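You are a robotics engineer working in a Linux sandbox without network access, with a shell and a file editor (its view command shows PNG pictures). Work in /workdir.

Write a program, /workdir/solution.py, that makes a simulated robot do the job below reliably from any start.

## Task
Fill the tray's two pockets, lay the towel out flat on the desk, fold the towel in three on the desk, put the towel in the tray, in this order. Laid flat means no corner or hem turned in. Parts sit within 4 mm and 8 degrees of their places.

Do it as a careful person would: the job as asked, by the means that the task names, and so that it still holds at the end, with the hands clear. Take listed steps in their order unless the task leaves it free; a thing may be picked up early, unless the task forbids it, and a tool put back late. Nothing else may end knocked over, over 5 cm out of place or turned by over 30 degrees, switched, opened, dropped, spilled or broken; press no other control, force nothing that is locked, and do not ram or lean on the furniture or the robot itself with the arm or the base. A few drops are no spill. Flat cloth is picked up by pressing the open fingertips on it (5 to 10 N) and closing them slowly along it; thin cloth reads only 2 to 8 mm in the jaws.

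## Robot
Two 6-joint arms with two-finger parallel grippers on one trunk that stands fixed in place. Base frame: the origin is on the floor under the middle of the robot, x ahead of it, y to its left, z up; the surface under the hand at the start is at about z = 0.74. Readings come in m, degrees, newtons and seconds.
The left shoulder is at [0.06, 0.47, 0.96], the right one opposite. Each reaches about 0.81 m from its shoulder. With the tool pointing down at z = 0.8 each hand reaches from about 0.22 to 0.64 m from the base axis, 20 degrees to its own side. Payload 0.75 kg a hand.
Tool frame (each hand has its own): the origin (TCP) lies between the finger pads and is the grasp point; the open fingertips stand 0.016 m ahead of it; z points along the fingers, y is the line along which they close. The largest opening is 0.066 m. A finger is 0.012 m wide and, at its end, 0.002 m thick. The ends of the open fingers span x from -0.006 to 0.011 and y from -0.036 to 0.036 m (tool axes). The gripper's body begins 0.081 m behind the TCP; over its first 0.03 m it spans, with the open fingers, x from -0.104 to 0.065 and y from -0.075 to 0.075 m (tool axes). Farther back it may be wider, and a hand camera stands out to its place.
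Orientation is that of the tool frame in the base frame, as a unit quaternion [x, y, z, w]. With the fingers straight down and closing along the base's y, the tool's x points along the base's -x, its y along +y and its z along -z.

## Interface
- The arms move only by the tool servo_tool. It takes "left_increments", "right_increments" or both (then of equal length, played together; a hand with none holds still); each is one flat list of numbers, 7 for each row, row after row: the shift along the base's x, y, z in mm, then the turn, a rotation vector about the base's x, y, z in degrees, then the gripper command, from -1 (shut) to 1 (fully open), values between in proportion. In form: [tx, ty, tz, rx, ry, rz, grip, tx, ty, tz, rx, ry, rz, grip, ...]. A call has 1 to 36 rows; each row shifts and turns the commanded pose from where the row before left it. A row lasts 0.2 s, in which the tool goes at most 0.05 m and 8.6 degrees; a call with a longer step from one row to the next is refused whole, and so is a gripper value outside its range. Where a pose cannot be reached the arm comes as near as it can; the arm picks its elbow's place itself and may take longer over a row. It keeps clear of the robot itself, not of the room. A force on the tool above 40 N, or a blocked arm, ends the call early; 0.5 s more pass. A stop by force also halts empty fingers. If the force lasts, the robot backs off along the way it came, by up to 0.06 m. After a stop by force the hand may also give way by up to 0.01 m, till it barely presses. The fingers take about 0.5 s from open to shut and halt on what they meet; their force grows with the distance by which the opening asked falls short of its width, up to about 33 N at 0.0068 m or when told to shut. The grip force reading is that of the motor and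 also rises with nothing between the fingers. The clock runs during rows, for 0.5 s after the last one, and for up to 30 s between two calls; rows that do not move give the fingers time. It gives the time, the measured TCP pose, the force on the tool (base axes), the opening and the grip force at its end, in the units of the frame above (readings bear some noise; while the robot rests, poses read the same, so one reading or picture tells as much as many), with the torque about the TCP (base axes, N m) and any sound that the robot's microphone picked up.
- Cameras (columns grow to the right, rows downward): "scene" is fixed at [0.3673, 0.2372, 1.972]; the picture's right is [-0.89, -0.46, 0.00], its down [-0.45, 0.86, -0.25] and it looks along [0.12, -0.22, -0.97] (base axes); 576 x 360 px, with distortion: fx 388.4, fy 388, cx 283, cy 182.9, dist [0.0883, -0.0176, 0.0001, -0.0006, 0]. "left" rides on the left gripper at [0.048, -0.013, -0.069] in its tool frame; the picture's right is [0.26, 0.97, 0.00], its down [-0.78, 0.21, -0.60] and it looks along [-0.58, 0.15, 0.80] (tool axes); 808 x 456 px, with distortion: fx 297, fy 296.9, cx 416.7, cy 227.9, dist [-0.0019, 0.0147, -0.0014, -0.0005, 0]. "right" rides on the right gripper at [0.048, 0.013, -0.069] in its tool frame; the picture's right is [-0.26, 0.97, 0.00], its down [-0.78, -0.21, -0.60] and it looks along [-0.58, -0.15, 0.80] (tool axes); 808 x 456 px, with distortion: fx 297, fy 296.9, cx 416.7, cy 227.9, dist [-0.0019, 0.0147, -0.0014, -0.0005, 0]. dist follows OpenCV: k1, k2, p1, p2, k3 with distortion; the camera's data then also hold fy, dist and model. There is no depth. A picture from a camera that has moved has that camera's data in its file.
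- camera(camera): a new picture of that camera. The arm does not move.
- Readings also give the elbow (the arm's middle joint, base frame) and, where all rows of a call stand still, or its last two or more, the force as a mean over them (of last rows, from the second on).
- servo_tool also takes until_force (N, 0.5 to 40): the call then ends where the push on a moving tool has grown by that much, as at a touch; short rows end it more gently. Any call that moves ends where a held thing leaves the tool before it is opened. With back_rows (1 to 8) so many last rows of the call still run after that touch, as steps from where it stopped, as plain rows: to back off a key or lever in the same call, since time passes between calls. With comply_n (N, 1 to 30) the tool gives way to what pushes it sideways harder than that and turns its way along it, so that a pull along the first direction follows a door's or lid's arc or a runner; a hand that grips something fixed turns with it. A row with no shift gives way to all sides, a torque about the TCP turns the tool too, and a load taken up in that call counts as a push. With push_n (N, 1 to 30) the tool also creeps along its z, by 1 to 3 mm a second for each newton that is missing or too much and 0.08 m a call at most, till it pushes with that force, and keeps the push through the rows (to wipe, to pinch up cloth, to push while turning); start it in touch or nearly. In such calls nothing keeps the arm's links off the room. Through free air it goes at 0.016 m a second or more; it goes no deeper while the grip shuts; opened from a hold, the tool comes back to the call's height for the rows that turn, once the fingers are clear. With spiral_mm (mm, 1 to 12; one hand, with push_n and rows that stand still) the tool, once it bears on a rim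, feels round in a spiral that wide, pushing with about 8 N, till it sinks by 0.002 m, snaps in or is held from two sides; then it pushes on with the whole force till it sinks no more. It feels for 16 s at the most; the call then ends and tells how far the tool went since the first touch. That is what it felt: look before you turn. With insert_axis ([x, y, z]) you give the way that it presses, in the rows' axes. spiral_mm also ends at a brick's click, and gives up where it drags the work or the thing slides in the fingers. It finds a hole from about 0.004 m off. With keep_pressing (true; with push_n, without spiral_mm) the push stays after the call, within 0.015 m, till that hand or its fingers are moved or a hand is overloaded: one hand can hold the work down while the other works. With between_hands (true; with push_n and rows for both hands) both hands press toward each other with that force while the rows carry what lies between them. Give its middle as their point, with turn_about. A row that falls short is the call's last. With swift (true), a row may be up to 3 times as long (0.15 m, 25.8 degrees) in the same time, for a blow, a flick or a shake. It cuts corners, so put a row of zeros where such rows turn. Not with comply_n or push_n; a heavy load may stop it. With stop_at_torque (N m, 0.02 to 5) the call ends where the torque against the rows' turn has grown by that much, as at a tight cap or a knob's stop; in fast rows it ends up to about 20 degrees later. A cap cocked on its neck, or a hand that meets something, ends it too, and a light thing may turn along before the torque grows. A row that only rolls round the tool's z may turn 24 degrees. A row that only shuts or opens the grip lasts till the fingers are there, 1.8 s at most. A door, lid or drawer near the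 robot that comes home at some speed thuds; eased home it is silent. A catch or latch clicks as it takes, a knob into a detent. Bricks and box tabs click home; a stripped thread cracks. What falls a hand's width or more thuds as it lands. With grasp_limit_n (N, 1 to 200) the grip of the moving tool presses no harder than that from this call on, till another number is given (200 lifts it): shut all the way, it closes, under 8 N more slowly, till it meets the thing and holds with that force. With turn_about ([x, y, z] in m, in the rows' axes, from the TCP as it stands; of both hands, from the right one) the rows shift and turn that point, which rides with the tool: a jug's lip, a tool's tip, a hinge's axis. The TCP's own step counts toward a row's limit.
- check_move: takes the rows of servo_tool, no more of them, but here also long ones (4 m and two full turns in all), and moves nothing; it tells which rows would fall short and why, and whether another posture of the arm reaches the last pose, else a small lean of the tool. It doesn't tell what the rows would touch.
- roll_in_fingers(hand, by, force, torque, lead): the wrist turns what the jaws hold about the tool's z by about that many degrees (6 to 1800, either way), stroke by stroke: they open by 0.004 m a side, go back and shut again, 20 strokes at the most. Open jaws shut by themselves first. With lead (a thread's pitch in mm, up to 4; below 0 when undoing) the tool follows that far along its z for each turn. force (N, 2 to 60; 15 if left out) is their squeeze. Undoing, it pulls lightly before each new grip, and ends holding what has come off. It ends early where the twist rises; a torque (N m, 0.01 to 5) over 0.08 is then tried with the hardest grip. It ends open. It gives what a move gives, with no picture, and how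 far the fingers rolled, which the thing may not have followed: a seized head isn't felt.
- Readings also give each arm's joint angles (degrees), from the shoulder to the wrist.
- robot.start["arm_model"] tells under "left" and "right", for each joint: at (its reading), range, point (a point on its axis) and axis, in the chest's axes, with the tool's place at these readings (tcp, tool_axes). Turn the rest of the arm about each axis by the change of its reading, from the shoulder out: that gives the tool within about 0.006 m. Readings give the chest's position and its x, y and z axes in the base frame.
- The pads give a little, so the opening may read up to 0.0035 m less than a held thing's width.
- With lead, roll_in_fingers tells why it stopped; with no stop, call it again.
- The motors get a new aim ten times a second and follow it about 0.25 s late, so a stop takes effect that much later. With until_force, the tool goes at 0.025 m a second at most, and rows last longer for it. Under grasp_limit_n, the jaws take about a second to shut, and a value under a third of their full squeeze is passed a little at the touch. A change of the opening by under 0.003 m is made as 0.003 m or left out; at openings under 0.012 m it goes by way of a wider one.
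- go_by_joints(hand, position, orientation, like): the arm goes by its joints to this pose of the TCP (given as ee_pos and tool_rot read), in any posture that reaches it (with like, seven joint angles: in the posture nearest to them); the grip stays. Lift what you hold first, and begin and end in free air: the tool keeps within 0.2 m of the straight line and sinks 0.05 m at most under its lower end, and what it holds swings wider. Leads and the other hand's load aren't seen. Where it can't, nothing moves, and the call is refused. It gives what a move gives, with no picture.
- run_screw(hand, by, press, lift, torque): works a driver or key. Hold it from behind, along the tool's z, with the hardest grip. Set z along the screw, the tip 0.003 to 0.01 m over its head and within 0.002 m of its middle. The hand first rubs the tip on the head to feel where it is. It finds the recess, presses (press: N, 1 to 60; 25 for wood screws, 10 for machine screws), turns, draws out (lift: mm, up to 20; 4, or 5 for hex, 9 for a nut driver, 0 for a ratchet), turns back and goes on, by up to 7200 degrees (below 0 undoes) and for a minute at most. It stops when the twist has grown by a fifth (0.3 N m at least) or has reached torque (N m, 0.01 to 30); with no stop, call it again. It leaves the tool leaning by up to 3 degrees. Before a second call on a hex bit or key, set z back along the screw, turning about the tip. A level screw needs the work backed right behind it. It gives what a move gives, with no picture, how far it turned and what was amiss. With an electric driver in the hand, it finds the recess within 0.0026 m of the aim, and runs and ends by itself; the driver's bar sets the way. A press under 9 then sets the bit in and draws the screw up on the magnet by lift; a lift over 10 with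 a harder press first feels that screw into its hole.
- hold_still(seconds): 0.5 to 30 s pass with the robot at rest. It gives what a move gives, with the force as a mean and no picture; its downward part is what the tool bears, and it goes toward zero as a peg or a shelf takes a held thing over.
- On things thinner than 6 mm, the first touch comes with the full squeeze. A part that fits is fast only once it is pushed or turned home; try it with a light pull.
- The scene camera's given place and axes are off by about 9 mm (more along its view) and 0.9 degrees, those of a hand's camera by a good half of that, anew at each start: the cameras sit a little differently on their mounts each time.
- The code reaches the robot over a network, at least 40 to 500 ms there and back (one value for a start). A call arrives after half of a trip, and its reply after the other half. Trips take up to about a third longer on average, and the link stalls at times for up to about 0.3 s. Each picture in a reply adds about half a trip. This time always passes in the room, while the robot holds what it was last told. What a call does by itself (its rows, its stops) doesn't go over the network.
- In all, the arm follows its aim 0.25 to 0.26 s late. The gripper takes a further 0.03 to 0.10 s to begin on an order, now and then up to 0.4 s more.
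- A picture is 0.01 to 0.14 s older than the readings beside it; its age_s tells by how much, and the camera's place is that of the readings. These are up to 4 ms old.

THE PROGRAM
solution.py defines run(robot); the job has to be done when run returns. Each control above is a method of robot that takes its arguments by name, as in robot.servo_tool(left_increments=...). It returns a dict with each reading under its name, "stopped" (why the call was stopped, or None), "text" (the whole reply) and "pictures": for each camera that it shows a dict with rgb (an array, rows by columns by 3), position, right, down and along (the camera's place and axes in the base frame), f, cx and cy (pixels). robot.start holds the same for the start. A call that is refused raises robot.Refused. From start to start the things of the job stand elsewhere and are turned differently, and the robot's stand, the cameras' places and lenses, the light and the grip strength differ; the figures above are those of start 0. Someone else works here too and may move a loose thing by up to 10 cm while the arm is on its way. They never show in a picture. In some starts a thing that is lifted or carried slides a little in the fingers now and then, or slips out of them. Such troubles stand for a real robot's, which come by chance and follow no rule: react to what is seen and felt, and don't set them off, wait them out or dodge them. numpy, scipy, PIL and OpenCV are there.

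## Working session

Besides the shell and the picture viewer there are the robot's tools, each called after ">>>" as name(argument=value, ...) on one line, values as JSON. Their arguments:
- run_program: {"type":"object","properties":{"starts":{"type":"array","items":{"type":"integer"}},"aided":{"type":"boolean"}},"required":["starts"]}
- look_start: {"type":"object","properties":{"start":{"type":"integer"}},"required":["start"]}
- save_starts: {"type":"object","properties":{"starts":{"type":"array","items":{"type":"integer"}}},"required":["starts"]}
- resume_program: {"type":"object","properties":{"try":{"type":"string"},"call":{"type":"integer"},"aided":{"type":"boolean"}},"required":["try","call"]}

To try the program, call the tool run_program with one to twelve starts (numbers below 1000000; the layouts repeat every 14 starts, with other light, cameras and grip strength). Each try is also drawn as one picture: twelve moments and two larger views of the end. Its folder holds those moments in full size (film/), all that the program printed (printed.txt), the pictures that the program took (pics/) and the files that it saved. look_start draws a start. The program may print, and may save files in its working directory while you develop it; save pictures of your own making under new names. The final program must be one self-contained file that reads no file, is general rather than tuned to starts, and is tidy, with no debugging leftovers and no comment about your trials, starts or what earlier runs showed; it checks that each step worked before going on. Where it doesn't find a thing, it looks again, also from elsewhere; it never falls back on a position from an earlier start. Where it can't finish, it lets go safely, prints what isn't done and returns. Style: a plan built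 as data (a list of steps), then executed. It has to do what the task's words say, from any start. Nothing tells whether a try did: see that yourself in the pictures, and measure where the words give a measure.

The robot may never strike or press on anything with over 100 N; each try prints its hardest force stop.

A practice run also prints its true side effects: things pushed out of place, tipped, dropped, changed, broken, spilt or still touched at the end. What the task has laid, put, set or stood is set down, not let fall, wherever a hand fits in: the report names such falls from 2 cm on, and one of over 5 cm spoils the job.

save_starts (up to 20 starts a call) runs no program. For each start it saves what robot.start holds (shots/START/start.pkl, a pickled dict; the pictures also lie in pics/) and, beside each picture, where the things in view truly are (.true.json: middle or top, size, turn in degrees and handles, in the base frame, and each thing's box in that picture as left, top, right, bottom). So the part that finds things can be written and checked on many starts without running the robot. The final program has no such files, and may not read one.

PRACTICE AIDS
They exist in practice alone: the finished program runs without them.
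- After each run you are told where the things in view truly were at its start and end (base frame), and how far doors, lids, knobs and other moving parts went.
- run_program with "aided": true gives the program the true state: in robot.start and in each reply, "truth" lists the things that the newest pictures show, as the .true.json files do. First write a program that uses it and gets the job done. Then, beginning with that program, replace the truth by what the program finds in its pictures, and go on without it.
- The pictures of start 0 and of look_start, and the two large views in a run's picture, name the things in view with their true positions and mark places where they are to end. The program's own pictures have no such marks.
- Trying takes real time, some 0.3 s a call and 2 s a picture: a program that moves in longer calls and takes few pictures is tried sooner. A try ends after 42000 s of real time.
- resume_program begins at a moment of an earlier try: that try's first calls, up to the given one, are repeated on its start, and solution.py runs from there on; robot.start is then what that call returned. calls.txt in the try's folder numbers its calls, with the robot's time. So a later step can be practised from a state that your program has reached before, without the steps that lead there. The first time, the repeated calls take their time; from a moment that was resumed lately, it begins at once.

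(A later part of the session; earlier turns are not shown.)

```bash
cd /workdir && cat dev/src/e_parts.py
```

```text
# ---------------------------------------------------------------- the parts

GRIP_MIDDLE = vec(0.0035, 0, 0)
OPEN_TIPS = np.array([(x, y, 0.016) for x in (0.0, 0.01) for y in (-0.035, 0.035)])
CARRY_GAP = 0.012
HANDOVER_SPOTS = np.array([(0.30, 0.0), (0.36, -0.01), (0.30, -0.06), (0.30, 0.04), (0.38, 0.04)])
TIPPING_SPOTS = np.array([(0.40, -0.09), (0.36, -0.06), (0.44, -0.11)])
TIP_FROM, TIP_TO = 42.0, -48.0
SETTING_YAW = {JAR: 55.0, SOAP: 90.0}


def lookouts(model):
    """Pairs of poses from which the hands' cameras see the whole desk and the tray between them."""
    x, y, _ = model.tray
    return [(leaning((0.30, 0.30, 1.05), -10, -15), leaning((0.28, -0.12, 1.0), 30, -5)),
            (leaning((0.38, 0.42, 0.95), -100), leaning((x - 0.1, y - 0.03, 0.93), 90)),
            (leaning((0.42, 0.15, 0.97), -100), leaning((x - 0.02, y + 0.07, 0.95), -80)),
            (leaning((0.33, 0.18, 0.95), 60), leaning((x - 0.18, y, 0.95), 0))]


def sight(rig, part, view):
    """Where a view shows a part, be it on the desk, in its pocket or elsewhere in the tray; or None."""
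    sighting = Sighting(part, view, rig.model)
    placing = sighting.resting()
    if placing is None or rig.model.over_tray(placing.point, 0.03):
        placing = sighting.in_tray() if view.name in HANDS and rig.model.over_tray(view.camera.place, 0.07) else None
    if placing is not None:
        rig.parts[part] = placing
    return placing


def notice_others(rig, part, view):
    """Notes where the other part stands on the desk, so that the hands keep off it."""
    for other in {JAR, SOAP} - {part}:
        if other not in rig.parts or not rig.model.over_tray(rig.parts[other].point):
            placing = Sighting(other, view, rig.model).resting()
            if placing is not None and not rig.model.over_tray(placing.point, 0.03):
                rig.parts[other] = placing


def find(rig, part):
    """Looks for a part from one pair of lookouts after another, beginning elsewhere each time."""
    rig.parts.pop(part, None)
    rig.searches[part] += 1
    for poses in np.roll(lookouts(rig.model), 1 - rig.searches[part], axis=0):
        rig.travel(dict(zip(HANDS, poses)), OPEN)
        views = [rig.look(name) for name in (*HANDS, 'scene')]
        rig.towel = Outline(rig.model, views)
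        if any(sight(rig, part, view) for view in views[:2]):
            notice_others(rig, part, views[0])
            return
    rig.park()
    if not sight(rig, part, rig.look('scene')):
        raise Trouble(f'the {part.name} is not to be seen')


def obstacles(rig, part):
    """Points of everything else that stands on the desk."""
    rim = rig.model.from_tray(TRAY_HALF * np.mgrid[-1:1:21j, -1:1:11j].reshape(2, -1).T)
    others = [placing.corners(other)[::3, :2] for other, placing in rig.parts.items() if other is not part]
    return np.concatenate([rim, rig.towel.rim[::5], *others])


def gaps(points, others):
    return norm(np.asarray(points)[..., None, :2] - others).min(-1)


def lengthwise(part, placing):
    """The heading of the longest of a part's level axes; from a jar that lies, it points from the lid to the foot."""
    level = np.argsort(np.abs(placing.axes[2]))[:2]
    return heading(-placing.axes[:, level[np.argmax(part.half[level])]])


def grasp_pose(rig, hand, part, placing, lean=None):
    """The pose in which a hand best takes a part, leaning as asked or else as little as it can; or None."""
    bearing, upright = bearing_of(hand, placing.point), placing.tilt < 45
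    heights = placing.corners(part)[:, 2]
    depth = (0.016 if part.is_round else 0.008) if upright else 0.026
    point = vec(*placing.point[:2], heights.max() - depth)
    if upright:
        point[:2] += (point[2] - placing.point[2]) * placing.axes[:2, 2] / placing.axes[2, 2]
    if rig.model.over_tray(point):
        bearing = rig.model.tray[2] + 80
    if part.is_round and placing.tilt < 8:
        yaws = bearing + np.arange(-75, 76, 15)
    else:
        yaws = lengthwise(part, placing) + vec(0, 180)
    near, choices = obstacles(rig, part), []
    for yaw in bearing + wrap(yaws - bearing):
        fingers = point[:2] + np.outer((-0.04, 0.04), across(toward(yaw)))
        cost = abs(yaw - bearing) + 5000 * max(0.02 - gaps(fingers, near).min(), 0)
        choices += [(cost + 30 * abs(angle) + 200 * abs(roll), yaw, angle, roll) for roll in (0, -8, 8, -16, 16)
                    for angle in (range(-20, 36, 5) if lean is None else (lean,))]
    for _, yaw, angle, roll in sorted(choices):
        pose = leaning(point, yaw, angle, roll)
        pose[:3] -= axes_of(pose) @ GRIP_MIDDLE
        pose[2] = max(pose[2], heights.min() + 0.005 - min(OPEN_TIPS @ axes_of(pose)[2]))
        if all(rig.arms[hand].reaches(moved(pose, z=z), opening(part, placing)) for z in (0, 0.06)):
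            return pose
    return None


def opening(part, placing):
    return 0.05 if part is SOAP and abs(placing.axes[2, 1]) < 0.7 else OPEN


def lean_of(pose):
    return np.inf if pose is None else norm(pose[4:])


def hover(rig, hand, part, lean):
    """Brings the open hand over a part, following it if it has been moved; returns the pose to take it in."""
    arm = rig.arms[hand]
    for within in (0.008, 0.008, 0.012, 0.016, 0.02):
        placing = rig.parts[part]
        pose = grasp_pose(rig, hand, part, placing, lean)
        if pose is None:
            del rig.parts[part]
            raise Trouble(f'the {part.name} is out of the {hand} hand\'s reach')
        above = moved(pose, z=placing.corners(part)[:, 2].max() + 0.036 - pose[2])
        if norm(arm.pose[:3] - above[:3]) < within and norm(arm.pose[3:] - above[3:]) < 20:
            return pose, above
        rig.travel({hand: above}, OPEN)
        for aside in (0, 0.05, -0.05):
            if aside:
                back = vec(*(aside * across(toward(pose[3])) - 0.03 * toward(pose[3])), 0.08)
                rig.go({hand: arm.reaching(leaning(above[:3] + back, pose[3]))})
            view = rig.look(hand)
            if sight(rig, part, view):
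                notice_others(rig, part, view)
                break
        else:
            del rig.parts[part]
            raise Trouble(f'the {part.name} is no longer where it was')
    raise Trouble(f'the {part.name} does not stay in one place')


def in_tool(arm, placing):
    point, axes = arm.tool
    return Placing(axes.T @ (placing.point - point), axes.T @ placing.axes)


def in_room(tool, grip):
    return Placing(tool[0] + tool[1] @ grip.point, tool[1] @ grip.axes)


def pick(rig, hand, part, lean=None):
    """Takes a part and lifts it a little; returns how it sits in the tool's frame."""
    arm = rig.arms[hand]
    pose, above = hover(rig, hand, part, lean)
    rig.go({hand: [Leg(above, opening(part, rig.parts[part])), Leg(pose, rows=3)]}, step=0.015)
    if arm.force[2] < 12:
        rig.settle(hand, pose, 0.0015)
    grip = in_tool(arm, rig.parts.pop(part))
    thickness = 2 * part.half[np.argmax(np.abs(grip.axes[1]))]
    if norm(arm.tool[0] - pose[:3]) > 0.005:
        rig.go({hand: above}, step=0.015)
        raise Trouble(f'the fingers do not get down beside the {part.name}')
    rig.go({hand: [Leg(jaw=thickness + 0.004), Leg(jaw=thickness - 0.004), Leg(jaw=0.0), Leg()]}, touching=True)
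    if abs(arm.width - thickness + 0.001) > 0.005:
        raise Trouble(f'the fingers did not close on the {part.name}')
    rig.go({hand: Leg(moved(pose, z=CARRY_GAP), rows=3)})
    grip.point[1] = 0
    if not part.is_round:
        across_jaws = grip.axes[:, np.argmax(np.abs(grip.axes[1]))]
        grip.axes = turning(across_jaws * np.sign(across_jaws[1]), vec(0, 1, 0)) @ grip.axes
    return grip


def turning(direction, goal):
    """The least rotation that takes one direction to another."""
    axis = np.cross(direction, goal)
    return turn(*(unit(axis) * np.degrees(np.arctan2(norm(axis), direction @ goal))))


def carry(rig, hand, part, goal):
    """Takes the held part to a pose close above the desk, round what is in the way or else over it."""
    start, near = rig.arms[hand].pose, obstacles(rig, part)
    needed = min(0.052, *(gaps([start, goal], near) - 0.002))
    shares = np.linspace(0, 1, 12)[:, None]
    best = (np.inf, [moved(pose, z=max(0.09 + goal[2] - pose[2], 0)) for pose in (start, goal)])
    for offset in [np.zeros(2)] + [radius * toward(angle) for radius in (0.05, 0.1, 0.16) for angle in range(0, 360, 20)]:
        middle = moved((start + goal) / 2, *offset)
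        legs = norm(np.diff([start[:2], middle[:2], goal[:2]], axis=0))
        way = np.r_[start + shares * (middle - start), middle + shares * (goal - middle)]
        if (legs.sum() < best[0] and gaps(way, near).min() >= max(needed, 0.025) and rig.arms[hand].reaches(middle, 0.04)
                and rig.model.on_desk(middle, 0.035) and middle[0] > PLATFORM_END + 0.06):
            best = (legs.sum(), [middle])
    rig.go({hand: best[1] + [goal]}, step=0.022)


def let_go(rig, hand, gap):
    arm = rig.arms[hand]
    rig.go({hand: [Leg(jaw=arm.width + 0.001), Leg(jaw=min(arm.width + gap, OPEN))]}, touching=True)
    rig.go({hand: [Leg(moved(arm.pose, z=0.035), rows=4), moved(arm.pose, z=0.07)]}, step=0.02)


def set_down(rig, hand, part, grip, spot, yaw, lean):
    """Carries the held part to a spot of the desk and sets it down there."""
    pose = leaning((0, 0, 0), yaw, lean)
    own = in_room((pose[:3], axes_of(pose)), grip)
    pose[:3] = vec(*(spot - own.point[:2]), DESK_Z - own.corners(part)[:, 2].min())
    carry(rig, hand, part, moved(pose, z=CARRY_GAP))
    rig.go({hand: Leg(moved(pose, z=-0.002), rows=4)}, touching=True)
    rig.parts[part] = in_room(rig.arms[hand].tool, grip)
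    let_go(rig, hand, OPEN)


def free_spot(rig, part, spots):
    room = np.minimum(gaps(spots, obstacles(rig, part)), 0.09) + rig.model.on_desk(spots, 0.04)
    return spots[np.argmax(room)]


def rake(rig, part):
    """Wipes a part away from the robot's platform with the shut fingers, which rise to its top as it rolls."""
    placing = rig.parts.pop(part)
    hand = 'left' if placing.point[1] > 0 else 'right'
    arm = rig.arms[hand]
    x = max(placing.point[0] - 0.02, PLATFORM_END + 0.022)
    top = vec(x, placing.point[1], placing.corners(part)[:, 2].max(), FACING[hand], -26, 0)
    top[:3] -= axes_of(top) @ FINGERTIP
    rig.park([OTHER[hand]])
    rig.travel({hand: moved(top, z=0.04)}, 0.0)
    rig.go({hand: Leg(moved(top, z=0.005), rows=4)})
    unloaded = arm.force[2]
    for depth in np.arange(-0.003, 0.014, 0.0015):
        rig.bear({hand: Leg(moved(top, z=-depth), rows=2)})
        if arm.force[2] > unloaded + 5:
            break
    rig.bear({hand: moved(top, x=0.04, z=-min(depth, 0.001))}, 0.005)
    rig.go({hand: moved(arm.pose, z=0.06)})


def hand_over(rig, hand, part):
    """Moves a part to the middle of the desk."""
    rig.park([OTHER[hand]])
    grip = pick(rig, hand, part)
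    spot, pose = free_spot(rig, part, HANDOVER_SPOTS), rig.arms[hand].pose
    yaw = bearing_of('right', spot) - 180 * (hand == 'left') if not part.is_round else bearing_of(hand, spot)
    set_down(rig, hand, part, grip, spot, yaw, pose[4:] @ toward(pose[3]))


def is_beside_soap(rig, placing):
    """Whether the soap is on the desk so near that the fingers would come down on it."""
    soap = rig.parts.get(SOAP)
    return soap is not None and not rig.model.over_tray(soap.point) and norm(soap.point - placing.point) < 0.11


def bring(rig, part):
    """Has a part stand upright where the right hand can take it straight from above."""
    for _ in range(9):
        if part not in rig.parts:
            find(rig, part)
        placing = rig.parts[part]
        leans = {hand: lean_of(grasp_pose(rig, hand, part, placing)) for hand in HANDS}
        hand = 'right' if leans['right'] <= leans['left'] else 'left'
        if hand == 'right' and leans[hand] == 0 and placing.tilt < 45:
            return
        is_awkward = leans[hand] > (15 if placing.tilt > 45 else 90)
        if part is JAR and placing.tilt > 45 and is_beside_soap(rig, placing):
            bring(rig, SOAP)
            insert(rig, SOAP)
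            del rig.parts[JAR]
        elif is_awkward and placing.point[0] < PLATFORM_END + 0.09 and not rig.model.over_tray(placing.point):
            rake(rig, part)
        elif hand == 'right' and leans[hand] == 0:
            stand_up(rig, part)
        else:
            hand_over(rig, hand, part)
    raise Trouble(f'the {part.name} does not come to stand within the right hand\'s reach')


def stand_up(rig, part):
    """Turns a part that lies by a quarter about the jaws, having first laid it where there is room for that."""
    rig.park(['left'])
    spot = free_spot(rig, part, TIPPING_SPOTS)
    yaw = bearing_of('right', spot) - 80
    placing = rig.parts[part]
    askew = wrap(lengthwise(part, placing) - yaw, 360 if part.is_round else 180)
    if norm(placing.point[:2] - spot) > 0.05 or abs(askew) > 20:
        grip = pick(rig, 'right', part)
        own = lengthwise(part, in_room((np.zeros(3), STRAIGHT_DOWN), grip)) * part.is_round
        set_down(rig, 'right', part, grip, spot, yaw + 180 * (abs(own) > 90), 0)
    else:
        grip = pick(rig, 'right', part, TIP_FROM)
        pose = moved(rig.arms['right'].pose, z=0.025)
        rig.go({'right': [pose, leaning(pose[:3], pose[3], TIP_TO)]}, step=0.02)
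        set_down(rig, 'right', part, grip, spot, pose[3], TIP_TO)


def over_pocket(rig, part, grip, foot_z, aside=(0.0, 0.0)):
    """The pose that holds the part upright and in line with its pocket, its foot at a given height."""
    yaw = rig.model.tray[2] + SETTING_YAW[part]
    axes = axes_of(leaning((0, 0, 0), yaw))
    up = axes @ grip.axes[:, 2]
    axes = turning(up * np.sign(up[2]), vec(0, 0, 1)) @ axes
    if not part.is_round:
        axes = turn(0, 0, wrap(yaw - heading(axes @ grip.axes[:, 0]), 180)) @ axes
    middle = vec(*rig.model.from_tray(part.pocket + aside), foot_z + part.half[2])
    return pose_of('right', middle - axes @ grip.point, axes)


def regard_grip(rig, part, grip):
    """Looks at the held part; returns how it now sits in the hand, and the view."""
    arm, view = rig.arms['right'], rig.look('right')
    placing = Sighting(part, view, rig.model).held(in_room(view.tool, grip))
    return (in_tool(arm, placing) if placing.support > 0.25 else grip), view


def refit_tray(rig, view, *placings):
    """Lets a view tell anew where the tray is, as it slides at a touch."""
    index = rig.model.part['tray']
    rig.model.cov[index, index] += vec(0.002, 0.002, 0.5) ** 2
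    return rig.model.fit_room(view, covered(rig, view, *placings))


def is_seated(rig, part, placing):
    if placing is None:
        return False
    miss = vec(*(rig.model.to_tray(placing.point) - part.pocket), placing.point[2] - TRAY_FLOOR_Z - part.half[2])
    return norm(miss[:2]) < 0.003 and miss[2] < 0.004 and placing.tilt < 6


def insert(rig, part):
    """Takes a part with the right hand and sets it into its pocket."""
    arm, model = rig.arms['right'], rig.model
    if is_seated(rig, part, rig.parts[part]):
        return
    rig.park(['left'])
    grip = pick(rig, 'right', part)
    clear_z, beside = RIM_Z + 0.018, 0.058 * toward(SETTING_YAW[part] - 90)
    if model.over_tray(arm.pose):
        rig.go({'right': moved(arm.pose, z=max(clear_z - in_room(arm.tool, grip).corners(part)[:, 2].min(), 0))}, step=0.008)
        grip, _ = regard_grip(rig, part, grip)
    else:
        entry = vec(beside[0], TRAY_HALF[1] + 0.056 - part.pocket[1])
        carry(rig, 'right', part, over_pocket(rig, part, grip, DESK_Z + CARRY_GAP, entry))
        grip, _ = regard_grip(rig, part, grip)
        rig.go({'right': over_pocket(rig, part, grip, clear_z, entry)}, step=0.015)
    rig.go({'right': over_pocket(rig, part, grip, clear_z, beside)}, step=0.02)
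    grip, view = regard_grip(rig, part, grip)
    if not refit_tray(rig, view, (part, in_room(view.tool, grip))):
        set_down(rig, 'right', part, grip, free_spot(rig, part, HANDOVER_SPOTS[2:]), 70, 0)
        survey(rig)
        raise Trouble('the tray is not where it was')
    rig.go({'right': over_pocket(rig, part, grip, clear_z - 0.008)}, step=0.015)
    for nudge in ((0, 0), (0, 0), (0, 0.002), (0, -0.002), (0.002, 0), (-0.002, 0)):
        rig.go({'right': over_pocket(rig, part, grip, BLOCK_Z + 0.005)}, step=0.006)
        grip, _ = regard_grip(rig, part, grip)
        rig.settle('right', over_pocket(rig, part, grip, BLOCK_Z + 0.003, nudge))
        entered = over_pocket(rig, part, grip, POCKET_EDGE_Z - 0.007, nudge)
        rig.bear({'right': entered}, 0.003)
        if arm.tool[0][2] - entered[2] < 0.0035:
            break
    rig.bear({'right': moved(arm.pose, z=TRAY_FLOOR_Z - POCKET_EDGE_Z + 0.005)}, 0.004)
    let_go(rig, 'right', 0.011)
    if not is_seated(rig, part, sight(rig, part, rig.look('right'))):
        raise Trouble(f'the {part.name} does not sit in its pocket')
```

```bash
cd /workdir && cat dev/src/g_towel.py
```

```text
# ---------------------------------------------------------------- pinching cloth

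DEEPEST_Z, HELD_LOW_Z = DESK_Z - 0.0035, DESK_Z + 0.029
TIP_DEPTH, HEM_DEPTH, HEM_MARGIN = 0.025, 0.035, 0.019
NEAREST_HEM = 0.258
LEAST_CLOTH = 0.0025
FIRM_PRESS = 13.0
ARM_GIVE = 0.0019  # metres for each newton, with the hand a metre from the shoulder


@dataclass
class Pinch:
    """The open jaws press down in a pose and shut while the hand slides, so that one finger can stay in place."""
    pose: np.ndarray
    opening: float
    slide: np.ndarray
    skew: float


def pinch_at(arm, point, yaw, leeway, z=DESK_Z + CLOTH - 0.001, least=0, opening=OPEN, slide=(0.0, 0.0), roll=0.0):
    """The pinch that shuts on a point with the least lean and the least skew from a yaw; None if out of reach."""
    bearing = bearing_of(arm.hand, point)
    choices = [(abs(skew) / 2 + abs(lean), skew, lean) for skew in range(-leeway, leeway + 1, 5) for lean in range(-32, 33, 2)
               if abs(wrap(yaw - skew - bearing)) < 158 and (lean >= least or not least)]
    for _, skew, lean in sorted(choices):
        taken = bearing + wrap(yaw - skew - bearing)
        pose = leaning((*(point - slide), z), taken, lean, roll * np.sign(np.dot(slide, toward(taken + 90))))
        pose[:3] -= axes_of(pose) @ FINGERTIP
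        if arm.reaches(moved(pose, z=-0.0025), opening) and arm.reaches(moved(pose, *slide, 0.035), 0):
            return Pinch(pose, opening, vec(*slide), skew)
    return None


def tip_pinch(arm, corner, deeper=0.0):
    """Gathers a tip from both sides, with the cloth running ahead of the hand; a narrow tip farther in."""
    depth = TIP_DEPTH + deeper + 0.02 * (corner.angle < 45)
    return pinch_at(arm, corner.point + depth * corner.inward, heading(corner.inward), 45)


def hem_pinch(arm, corner, partner, deeper):
    """Gathers the hem that runs from a corner to its partner: the inner finger stays, the outer one sweeps it in."""
    along = corner.side_toward(partner)
    inward = across(along) * np.sign(across(along) @ corner.inward)
    point = corner.point + HEM_MARGIN * along + (HEM_DEPTH + deeper) * inward
    least = 12 if norm(partner - corner.point) > 0.24 else 22
    pinches = (pinch_at(arm, point, heading(along), 30, least=least, opening=0.05, slide=0.024 * inward, roll=roll)
               for roll in (5, 1))
    return next(filter(None, pinches), None)


def too_near(outline):
    """By how much the near hem lies too close to the robot for a pinch of the usual depth."""
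    return max(NEAREST_HEM - min(corner.point[0] for corner in outline.box()[NEAR].values()), 0.0)


def end_pinches(rig, end):
    """A choice of pinches for both hands, at the two corners of an end that is about as wide as the towel."""
    def choose(outline, _deeper):
        corners = outline.box()[end]
        if not 0.19 < norm(corners['left'].point - corners['right'].point) < TOWEL_WIDTH + 0.03:
            return dict.fromkeys(HANDS)
        deeper = too_near(outline) * (end == NEAR)
        return {hand: hem_pinch(arm, corners[hand], corners[OTHER[hand]].point, deeper) for hand, arm in rig.arms.items()}
    return choose


def overview(rig, z=DESK_Z + CLOTH / 2):
    """Looks down on the towel from both sides, and again from elsewhere until its whole rim has been seen."""
    places = [rig.towel.centre] if rig.towel.found else []
    for place in places + [vec(0.45, 0.0), vec(0.5, 0.3), vec(0.3, 0.0), vec(0.45, -0.3)]:
        x, y = np.clip(place, (0.3, -0.3), (0.45, 0.3))
        rig.travel({hand: arm.reaching(leaning((x, SIDE[hand] * max(SIDE[hand] * y + 0.2, 0.08), 1.05), FACING[hand], 8))
                    for hand, arm in rig.arms.items()}, OPEN)
        rig.towel = Outline(rig.model, [rig.look(name) for name in (*HANDS, 'scene')], z)
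        if rig.towel.found and rig.towel.guesswork < 0.012:
            break
    if not rig.towel.found:
        raise Trouble('the towel is not to be seen')
    return rig.towel


def release(rig, sweeps):
    """Opens the jaws a little and sweeps the gathered cloth out flat, each hand in its own direction."""
    ways = {}
    for hand, direction in sweeps.items():
        pose = rig.arms[hand].pose
        ways[hand] = [Leg(jaw=0.03, rows=2), Leg(moved(pose, *(0.03 * direction), 0.003), rows=3),
                      Leg(moved(pose, *(0.04 * direction), 0.06), rows=2)]
    rig.go(ways)


def press(rig, pinches):
    """Sets the open fingertips lightly on the cloth, and lowers them step by step until they press firmly."""
    rig.bear({hand: [Leg(moved(pinch.pose, z=0.04), pinch.opening), Leg(moved(pinch.pose, z=0.01), rows=2),
                     Leg(pinch.pose, rows=3), Leg()] for hand, pinch in pinches.items()})
    if any(norm(rig.arms[hand].tool[0][:2] - pinch.pose[:2]) > 0.02 for hand, pinch in pinches.items()):
        raise Trouble('a hand does not get to the towel')
    for _ in range(7):
        depths = {}
        for hand in pinches:
            pose, force = rig.arms[hand].pose, rig.arms[hand].force[2]
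            wanted = (FIRM_PRESS - force) * ARM_GIVE * norm(pose[:2] - SHOULDER[hand][:2]) ** 2
            depths[hand] = min(wanted, pose[2] + axes_of(pose)[2] @ FINGERTIP - DEEPEST_Z)
        if max(depths.values()) < 0.0008:
            break
        rig.bear({hand: Leg(moved(rig.arms[hand].pose, z=-depth), rows=2) for hand, depth in depths.items() if depth > 0})


def shut_on_cloth(rig, pinches):
    """Shuts the pressed jaws slowly and lifts them a little; unless all hold a fold, puts it down again."""
    shut = {hand: moved(rig.arms[hand].pose, *pinch.slide) for hand, pinch in pinches.items()}
    rig.skews.update({hand: pinch.skew for hand, pinch in pinches.items()})
    try:
        rig.go({hand: [Leg(pose, 0.0, rows=7), Leg(rows=2), Leg(moved(pose, z=0.045), rows=3)] for hand, pose in shut.items()})
        if all(rig.arms[hand].width > LEAST_CLOTH for hand in pinches):
            return True
    except Halt:
        pass
    rig.go({hand: Leg(moved(pose, z=0.016), rows=2) for hand, pose in shut.items()})
    release(rig, {hand: -unit(pinch.slide) for hand, pinch in pinches.items()})
    return False


def grasp(rig, choose, look, outline=None):
    """Takes the cloth by the pinches that choose finds on an outline, once a close look has borne them out."""
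    deeper = 0.0
    for _ in range(4):
        outline = outline or look(rig)
        first = choose(outline, deeper) if outline.found else {None: None}
        if None in first.values():
            raise Trouble('the towel offers no hold where one is needed')
        rig.travel({hand: rig.arms[hand].reaching(moved(pinch.pose, *(-0.035 * toward(pinch.pose[3])), 0.078))
                    for hand, pinch in first.items()}, OPEN)
        closer = Outline(rig.model, outline.views + [rig.look(hand) for hand in first], outline.z)
        pinches, outline = choose(closer, deeper) if closer.found else {None: None}, None
        if None in pinches.values() or any(norm(pinches[hand].pose[:2] - first[hand].pose[:2]) > 0.03 for hand in first):
            continue
        press(rig, pinches)
        if shut_on_cloth(rig, pinches):
            rig.towel, rig.let_go_at = closer, None
            return pinches
        deeper += 0.01
    raise Trouble('the fingers get no hold of the towel')


def draw(rig, lines, step=0.045, rest=0):
    """Draws held cloth along one line of poses for each hand, then rests for some rows."""
    ways = {hand: [rig.arms[hand].pose] for hand in lines}
    for goals in zip(*lines.values()):
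        goals = {hand: rig.arms[hand].reaching(goal) for hand, goal in zip(lines, goals)}
        count = int(np.ceil(max(norm(goals[hand][:3] - way[-1][:3]) for hand, way in ways.items()) / step + 1e-6))
        for hand, way in ways.items():
            way += [rig.arms[hand].reaching(pose) for pose in np.linspace(way[-1], goals[hand], count + 1)[1:]]
    rig.go({hand: way[1:] + [Leg(rows=rest)] * bool(rest) for hand, way in ways.items()}, step=step + 0.001)


def facing(hand, point, tilt=(0.0, 0.0), twist=0.0):
    """The pose of a hand that faces the other one, but for a twist; it leans in, so that their bodies keep apart."""
    return leaning(point, FACING[hand], 15) + vec(0, 0, 0, twist, *tilt)


def abreast(way, span, twists=(0.0, 0.0)):
    """The lines of both hands for a way of the point between them, given by x, z and the fingers' tilt toward x."""
    return {hand: [facing(hand, (x, SIDE[hand] * span / 2, z), (tilt, 0), twist) for x, z, tilt in way]
            for hand, twist in zip(HANDS, twists)}


def span_of(rig):
    return norm(rig.arms['left'].tool[0] - rig.arms['right'].tool[0])


# ---------------------------------------------------------------- opening the towel

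TRAIL_ENDS = {'left': vec(0.68, 0.24), 'right': vec(0.45, 0.1)}
# Along the trail: the share of its way, and how much of the hanging towel has come down on the desk by then.
TRAIL = ((0.0, -0.04), (0.52, 0.06), (0.86, 0.235), (1.0, 0.5))
CORNER_HANG, FULL_HANG = 0.395, 0.455
SLACK_DIAGONAL, SLACK_WIDTH = 0.385, 0.225
# Where the towel is laid for the flap on either side to come within the opposite hand's reach.
DIAGONAL_Y = {'left': -0.055, 'right': 0.095}
WATCHING = {'left': leaning((0.33, 0.14, 1.05), -90, 25), 'right': leaning((0.3, -0.42, 0.92), 92, 70)}
SHEET = Grid((0.04, -0.17), (0.54, 0.17), 0.002)


def hanging_x(rig):
    """How near to the robot the towel can hang and still be over the desk."""
    return max(rig.model.desk[0, 0] + 0.03, 0.25)


def trail_line(rig, hand):
    return vec(hanging_x(rig) + 0.02, -0.11), TRAIL_ENDS[hand]


def holding(rig, hand, point, course):
    """The pose in which the held cloth runs from the fingers along a course, as far as the wrist can turn."""
    bearing = bearing_of(hand, point)
    return leaning(point, bearing + np.clip(wrap(course - bearing) - rig.skews[hand], -150, 150))


def silhouette(rig, hand):
    """What hangs from a hand, as the other one's camera sees it: rows run downward and columns along x."""
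    view = rig.look(OTHER[hand])
    points = rig.arms[hand].tool[0] + vec(0, 0.015, 0) + SHEET.xy @ np.array([(0, 0, -1.0), (1.0, 0, 0)])
    return largest_patch(sample(towel_evidence(view) * (1 - view.hidden), view.camera.project(points)) > 0.5)


def hoist(rig, hand):
    """Lifts the towel until it hangs free from one hand, which turns on the way while the arm is still bent."""
    top, end = trail_line(rig, hand)
    if rig.arms[hand].pose[2] < 1.1:
        draw(rig, {hand: [holding(rig, hand, (0.38, 0.17 * SIDE[hand], 1.1), heading(top - end))]})
    way = ((*(top + vec(0.03, 0.1 * SIDE[hand])), 1.28), (*top, 1.28))
    draw(rig, {hand: [holding(rig, hand, point, heading(top - end)) for point in way]}, rest=5)


def trail(rig, hand, stages):
    """Lands the hanging towel on a slant, back upward, so that its lowest corner is dragged out behind."""
    top, end = trail_line(rig, hand)
    landing = [(*(top + share * (end - top)), DESK_Z + max(rig.hang - landed, 0.05)) for share, landed in stages]
    draw(rig, {hand: [holding(rig, hand, point, heading(top - end)) for point in landing]})


def drop(rig, hands):
    """Lets go of cloth that is held just above the desk."""
    poses = {hand: rig.arms[hand].pose for hand in hands}
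    rig.go({hand: [Leg(jaw=0.045, rows=2), moved(pose, *(-0.002 * pose[4:]), 0.07)] for hand, pose in poses.items()})


def put_down(rig, hand):
    pose = rig.arms[hand].pose
    draw(rig, {hand: [moved(pose, z=min(DESK_Z + 0.05 - pose[2], 0))]})
    drop(rig, [hand])
    rig.let_go_at = pose[:2]


def lay_aside(rig, hand):
    rig.park([OTHER[hand]])
    hoist(rig, hand)
    trail(rig, hand, TRAIL)
    put_down(rig, hand)


def take_body(rig, hand, outline, aim):
    """Takes the towel well within its rim, as near to a point as the hand gets."""
    depth = ndimage.distance_transform_edt(outline.mask) * MAP.cell
    core = MAP.xy[depth >= min(0.03, depth.max())]
    strain = np.maximum(norm(core - SHOULDER[hand][:2]) - 0.62, 0) + np.maximum(NEAREST_HEM - core[:, 0], 0)
    core = core[np.argsort(norm(core - aim) + 20 * strain)]
    for number, point in enumerate(core[:1200:400]):
        pinch = pinch_at(rig.arms[hand], point, bearing_of(hand, point) + 30 * number, 45, DESK_Z + 0.02, opening=0.05)
        if pinch is not None:
            rig.travel({hand: rig.arms[hand].reaching(moved(pinch.pose, z=0.13))}, OPEN)
            press(rig, {hand: pinch})
            if shut_on_cloth(rig, {hand: pinch}):
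                return
    raise Trouble('the fingers get no hold of the towel')


def fetch(rig, outline):
    """The right hand brings the towel from its own side of the desk to the middle."""
    rig.park(['left'])
    take_body(rig, 'right', outline, outline.centre)
    pose = rig.arms['right'].pose
    draw(rig, {'right': [moved(pose, z=1.2 - pose[2])]})
    rig.hang = TOWEL_WIDTH
    lay_aside(rig, 'right')
    rig.let_go_at = None


def take_corner(rig):
    """The left hand takes the tip that stands out most; only from a true corner does the towel hang at full length.

    A towel that hangs shorter is trailed, which drags a true corner out for the next try. Now and
    then the hand takes the towel just anywhere, which shakes out folds that keep the corners hidden.
    """
    def pinch_of(corner, deeper=0.0):
        return next(filter(None, (tip_pinch(rig.arms['left'], corner, deeper + more) for more in (0, 0.012, 0.024))), None)

    def choose(outline, deeper):
        corner = outline.corner(norm(outline.rim - origin) - (norm(outline.rim - tip.point) > 0.04))
        return {'left': pinch_of(corner, deeper)}

    def look(rig):
        overview(rig)
        rig.travel({'right': WATCHING['right']}, OPEN)
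        return rig.towel

    rig.searches['corner'] += 1
    outline = look(rig)
    is_far = outline.centre[1] < 0 and norm(outline.rim - SHOULDER['left'][:2]).min() > 0.6
    if is_far or rig.model.over_tray(outline.centre, 0.03):
        fetch(rig, outline)
        outline = look(rig)
    origin = outline.centre if rig.let_go_at is None else rig.let_go_at
    tip = next(filter(pinch_of, outline.tips(norm(outline.rim - origin), 0.04)[:3]), None)
    if tip is None or rig.searches['corner'] % 4 == 0:
        take_body(rig, 'left', outline, rig.model.random.choice(outline.rim))
    else:
        grasp(rig, choose, look, outline)
    hoist(rig, 'left')
    rig.hang = min(SHEET.xs[silhouette(rig, 'left').any(1)].max(initial=TOWEL_WIDTH), FULL_HANG)
    if rig.hang < CORNER_HANG:
        raise Trouble('the towel hangs too short for that')
    rig.searches['corner'] = 0


def peek(hand, point):
    """A way to look at one spot with a free hand while the other holds the towel."""
    def look(rig):
        back = point - 0.06 * toward(bearing_of(hand, point))
        rig.travel({hand: rig.arms[hand].reaching(outward(hand, (*back, 0.98), -8))}, OPEN)
        return Outline(rig.model, [rig.look(hand), rig.look('scene')])
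    return look


def take_tail(rig):
    """The right hand takes the corner that trails farthest behind the left one."""
    def choose(outline, deeper):
        return {'right': tip_pinch(rig.arms['right'], outline.corner(outline.rim @ behind), deeper)}

    top, end = trail_line(rig, 'left')
    behind = unit(top - end)
    trail(rig, 'left', TRAIL[:-1])
    grasp(rig, choose, peek('right', top - 0.16 * behind))


def lay_diagonal(rig, span, y, lifts):
    """Lifts the towel by two opposite corners and lays it down about y, so that the other two point at the robot."""
    def lines(*way):
        return {hand: [holding(rig, hand, (x, y + SIDE[hand] * span / 2, z), FACING[hand]) for x, z in way] for hand in HANDS}

    x = hanging_x(rig) - 0.005
    draw(rig, {hand: [moved(rig.arms[hand].pose, z=lifts[hand]), *line] for hand, line in lines((x, 1.15)).items()}, rest=5)
    draw(rig, lines((x, 1.02), (x + 0.06, 0.96), (x + 0.19, 0.84), (0.565, 0.815)))


def take_neighbour(rig):
    """Lays the towel down folded along its diagonal; one hand then changes to the upper flap, which opens it like a book."""
    def choose(outline, deeper):
        tips = [tip for tip in outline.tips(outline.rim @ toward(165 * SIDE[holder]), 0.02)
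                if tip.point[0] < held[0] - 0.08 and tip.inward[0] > 0 and norm(tip.point - held[:2]) < 0.27]
        nearest = min(tips, key=lambda tip: norm(tip.point - held[:2]), default=None)
        return {taker: nearest and tip_pinch(rig.arms[taker], nearest, deeper)}

    span = min(span_of(rig) + 0.04, SLACK_DIAGONAL)
    lay_diagonal(rig, span, DIAGONAL_Y['left'], {'left': 0.15, 'right': 0.27})
    holder = Outline(rig.model, [rig.look('scene')]).upper_flap(DIAGONAL_Y['left'])
    if holder == 'right':
        lay_diagonal(rig, span, DIAGONAL_Y['right'], dict.fromkeys(HANDS, 0.1))
    taker, held = OTHER[holder], rig.arms[holder].pose
    rig.go({holder: rig.arms[holder].reaching(vec(*held[:4], 0, -25 * SIDE[holder]))})
    drop(rig, [taker])
    grasp(rig, choose, peek(taker, held[:2] - vec(0.2, 0.1 * SIDE[holder])))


def stretch(rig):
    """Draws the hands apart until the hem between them is nearly straight, or until it holds them back."""
    for _ in range(7):
        asked = rig.arms['left'].pose[1] - rig.arms['right'].pose[1]
        if asked > SLACK_WIDTH - 0.002 or asked - span_of(rig) > 0.011:
            break
        more = min(0.014, SLACK_WIDTH - asked) / 2
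        rig.go({hand: Leg(moved(arm.pose, y=SIDE[hand] * more), rows=2) for hand, arm in rig.arms.items()}, touching=True)
    return min(asked, span_of(rig))


def lay_away(rig, span, twists=(0.0, 0.0)):
    """Hangs the towel by the held hem and lays it down from near to far, so that its free corners come to lie near."""
    x = hanging_x(rig)
    lines = abreast([(0.38, 1.19, 5), (x, 1.19, 0)], span, twists)
    draw(rig, {hand: [moved(rig.arms[hand].pose, z=0.15), *line] for hand, line in lines.items()}, rest=4)
    way = [(x + 0.02, 1.16, 0), (x + 0.14, 1.1, 5), (x + 0.25, 0.98, 5), (x + 0.35, 0.86, 10), (0.66, 0.79, 10)]
    draw(rig, abreast(way, stretch(rig), twists))
    drop(rig, HANDS)


def lay_toward(rig, span, x):
    """Hangs the towel by the held hem, lays it down from far to near until the hands are at x, and sweeps the hem out."""
    draw(rig, abreast([(rig.arms['left'].pose[0], 0.95, 0), (0.55, 1.16, 0), (0.697, 1.14, 0)], span), rest=4)
    draw(rig, abreast([(0.645, 1.11, 0), (x + 0.205, 1.0, 0), (x + 0.065, 0.84, -10), (x, HELD_LOW_Z + 0.001, -20)], span))
    release(rig, {hand: vec(-1, 0.25 * SIDE[hand]) for hand in HANDS})


def spread(rig):
    """Lays the towel out by two neighbouring tips, twisted half ahead, so that its sides curl neither under nor over."""
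    lay_away(rig, min(span_of(rig), SLACK_WIDTH), [45 * SIDE[hand] - rig.skews[hand] for hand in HANDS])


def lies_ready(rig, outline):
    """Whether the towel lies flat on the desk, square before the robot and within reach."""
    left, right = (corner.point for corner in outline.box()[NEAR].values())
    x, y = (left + right) / 2
    return (outline.is_flat and too_near(outline) < 0.016 and np.all(rig.model.on_desk([left, right], -0.006))
            and x < 0.35 and abs(y) < 0.04 and abs(left[0] - right[0]) < 0.03)


def flatten(rig):
    """Takes the near corners and lays the towel down afresh, end for end unless they are clean, until it lies ready."""
    for number in range(9):
        outline = overview(rig)
        if lies_ready(rig, outline):
            return
        if outline.area < 0.5 * TOWEL_LENGTH * TOWEL_WIDTH or number == 8:
            break
        grasp(rig, end_pinches(rig, NEAR), overview, outline)
        left, right = rig.towel.box()[NEAR].values()
        lengths, widths, _ = rig.towel.measures()
        if left.is_clean and right.is_clean and widths[1] > TOWEL_WIDTH - 0.016 and max(lengths) > 0.315 and number % 4 != 3:
            lay_toward(rig, span_of(rig) - 0.002, max(rig.model.desk[0, 0] + 0.07, 0.325) + too_near(rig.towel))
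        else:
            lay_away(rig, span_of(rig) - 0.002)
    raise Trouble('the towel does not lie flat')


# ---------------------------------------------------------------- folding the towel

HALF_FOLDED = 0.292
FOLDED = HALF_FOLDED / 2 + 0.004
STACK_Z = DESK_Z + 2 * CLOTH
FOLD_TILT = -10


def fold_over(rig, landings, direction, depth, reach, layers, angles):
    """Swings a hem that is held at a given depth along an arc of a given reach, and lays its corners on their landings."""
    lines = {}
    for hand, landing in landings.items():
        end = landing - depth * direction + HEM_MARGIN * unit(landings[OTHER[hand]] - landing)
        lines[hand] = [facing(hand, (*(end - reach * (1 + toward(angle)[0]) * direction),
                                     HELD_LOW_Z + layers * CLOTH * angle / 180 + 0.8 * reach * toward(angle)[1]),
                              FOLD_TILT * direction) for angle in angles]
    draw(rig, lines, step=0.03)
    release(rig, dict.fromkeys(HANDS, direction))


def fold_near_third(rig):
    """Lifts the near end, pulls the far end within reach, and lays the near third over the middle."""
    grasp(rig, end_pinches(rig, NEAR), overview, rig.towel)
    span, aim = span_of(rig) - 0.002, max(rig.model.desk[0, 0] + HALF_FOLDED + 0.025, 0.555)
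    draw(rig, abreast([(0.29, 0.85, 0), (aim - 0.31, 0.93, 0)], span), step=0.03, rest=2)
    pulled = Outline(rig.model, [rig.look('scene')])
    far = pulled.rim[(pulled.rim[:, 0] > 0.45) & (np.abs(pulled.rim[:, 1]) < 0.1)]
    far_x = np.median(far[:, 0]) if len(far) else 0.0
    if abs(far_x - aim) > 0.04:
        far_x = aim
    flap, depth = TOWEL_LENGTH - HALF_FOLDED, HEM_DEPTH + too_near(rig.towel)
    landings = {hand: vec(far_x - HALF_FOLDED + flap, SIDE[hand] * (span / 2 + HEM_MARGIN)) for hand in HANDS}
    fold_over(rig, landings, vec(1, 0), depth, flap - depth + 0.005, 1, (80, 110, 140, 165, 180))
    if not overview(rig).is_oblong(HALF_FOLDED + vec(-0.018, 0.022), TOWEL_WIDTH + vec(-0.015, 0.02), 0.016):
        raise Trouble('the first fold is askew')


def fold_far_third(rig):
    """Lays the far third over the other two."""
    grasp(rig, end_pinches(rig, FAR), overview, rig.towel)
    box = rig.towel.box()
    length = np.mean([box[NEAR][hand].point - box[FAR][hand].point for hand in HANDS], 0)
    direction = unit(length)
    landings = {hand: box[FAR][hand].point + ((box[NEAR][hand].point - box[FAR][hand].point) @ direction - 0.006) * direction
                for hand in HANDS}
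    fold_over(rig, landings, direction, HEM_DEPTH, norm(length) / 2 - HEM_DEPTH - 0.003, 2, (35, 60, 90, 120, 150, 180))


def is_folded(outline, slack=0.0):
    sizes = (FOLDED + vec(-0.027, 0.022 + slack), TOWEL_WIDTH + vec(-0.018 - slack, 0.025 + slack))
    return outline.found and any(outline.is_oblong(*order, 0.02 + slack) for order in (sizes, sizes[::-1]))


def view_of_stack(rig):
    """Looks down on the folded towel; in the tray, whose walls hide it from the sides, only from right above."""
    if not (rig.towel.found and rig.model.over_tray(rig.towel.centre)):
        overview(rig, STACK_Z)
    if rig.model.over_tray(rig.towel.centre):
        look_into_tray(rig)
    return rig.towel


def check_folds(rig):
    if not is_folded(view_of_stack(rig)):
        raise Trouble('the folds are askew')


# ---------------------------------------------------------------- stowing the towel

END_DEPTH = 0.047
SHOWING = leaning((0.33, -0.15, 1.09), 0)
# The hand's way into the tray: x in the tray's frame, z, the fingers' tilt, and how much of the towel still hangs.
STOWING_WAY = ((-0.102, 1.09, 0, 1.0), (-0.102, 1.02, 0, 1.0), (-0.052, 0.985, 0, 0.85), (0.033, 0.89, 0, 0.45),
               (0.08, 0.815, 10, 0.1), (0.106, 0.784, 12, 0.0))


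def view_of_tray(rig, place=(0.0, 0.0), lean=-10):
    """Looks down into the tray, having found it anew if it is not where it was."""
    for _ in range(2):
        above = leaning((*rig.model.from_tray(place), 1.05), rig.model.tray[2] - 90, lean)
        rig.travel({'right': rig.arms['right'].reaching(above)}, OPEN)
        view = rig.look('right')
        if refit_tray(rig, view):
            return view
        survey(rig)
    raise Trouble('the tray is not to be seen')


def look_into_tray(rig):
    rig.towel = Outline(rig.model, [view_of_tray(rig), view_of_tray(rig, (0.09, 0.04), -20)], TRAY_FLOOR_Z + 3 * CLOTH)


def hanging_offsets(rig):
    """How far along x the middle of the hanging towel's upper and lower end lie from the right hand."""
    rig.travel({'left': WATCHING['left']}, OPEN)
    towel = silhouette(rig, 'right')
    rows = np.flatnonzero(towel.sum(1) * SHEET.cell > 0.55 * FOLDED)[:-8]
    if not 0.1 < len(rows) * SHEET.cell < TOWEL_WIDTH + 0.02:
        raise Trouble('the towel does not hang folded from the hand')
    middles = towel[rows] @ SHEET.ys / towel[rows].sum(1)
    return np.polyval(np.polyfit(SHEET.xs[rows], middles, 1), (0.0, TOWEL_WIDTH - 0.03))


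def stow(rig):
    """Takes the folded towel by one end and lays it into the tray from near to far."""
    def choose(outline, _deeper):
        end, inward = outline.short_end()
        return {'right': pinch_at(rig.arms['right'], end + END_DEPTH * inward, heading(inward) - 90, 0, DESK_Z + 0.009,
                                  slide=0.024 * inward, roll=6)}

    model = rig.model
    rig.travel({'left': WATCHING['left']}, OPEN)
    view_of_tray(rig)
    pinch = grasp(rig, choose, view_of_stack, rig.towel)['right']
    start, inward, rig.hang = rig.arms['right'].pose, unit(pinch.slide), TOWEL_WIDTH
    draw(rig, {'right': [moved(start, *(0.06 * inward), 0.12), moved(start, *(0.08 * inward), 0.29), SHOWING]})
    upper, lower = hanging_offsets(rig)
    yaw = model.tray[2]
    line = [vec(*model.from_tray((x, -upper - hanging * (lower - upper))), z, yaw + 90, *(tilt * toward(yaw)))
            for x, z, tilt, hanging in STOWING_WAY]
    draw(rig, {'right': line[:1]}, step=0.02, rest=6)
    draw(rig, {'right': line[1:]}, step=0.025)
    release(rig, {'right': 0.7 * toward(yaw)})
    if not lies_in_tray(rig):
        raise Trouble('the towel does not lie neatly within the tray')


def lies_in_tray(rig):
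    look_into_tray(rig)
    rim = rig.model.to_tray(rig.towel.rim)
    return is_folded(rig.towel, 0.01) and rim[:, 0].min() > BLOCK_END - 0.012 and np.all(np.abs(rim) < TRAY_HALF + 0.002)
```

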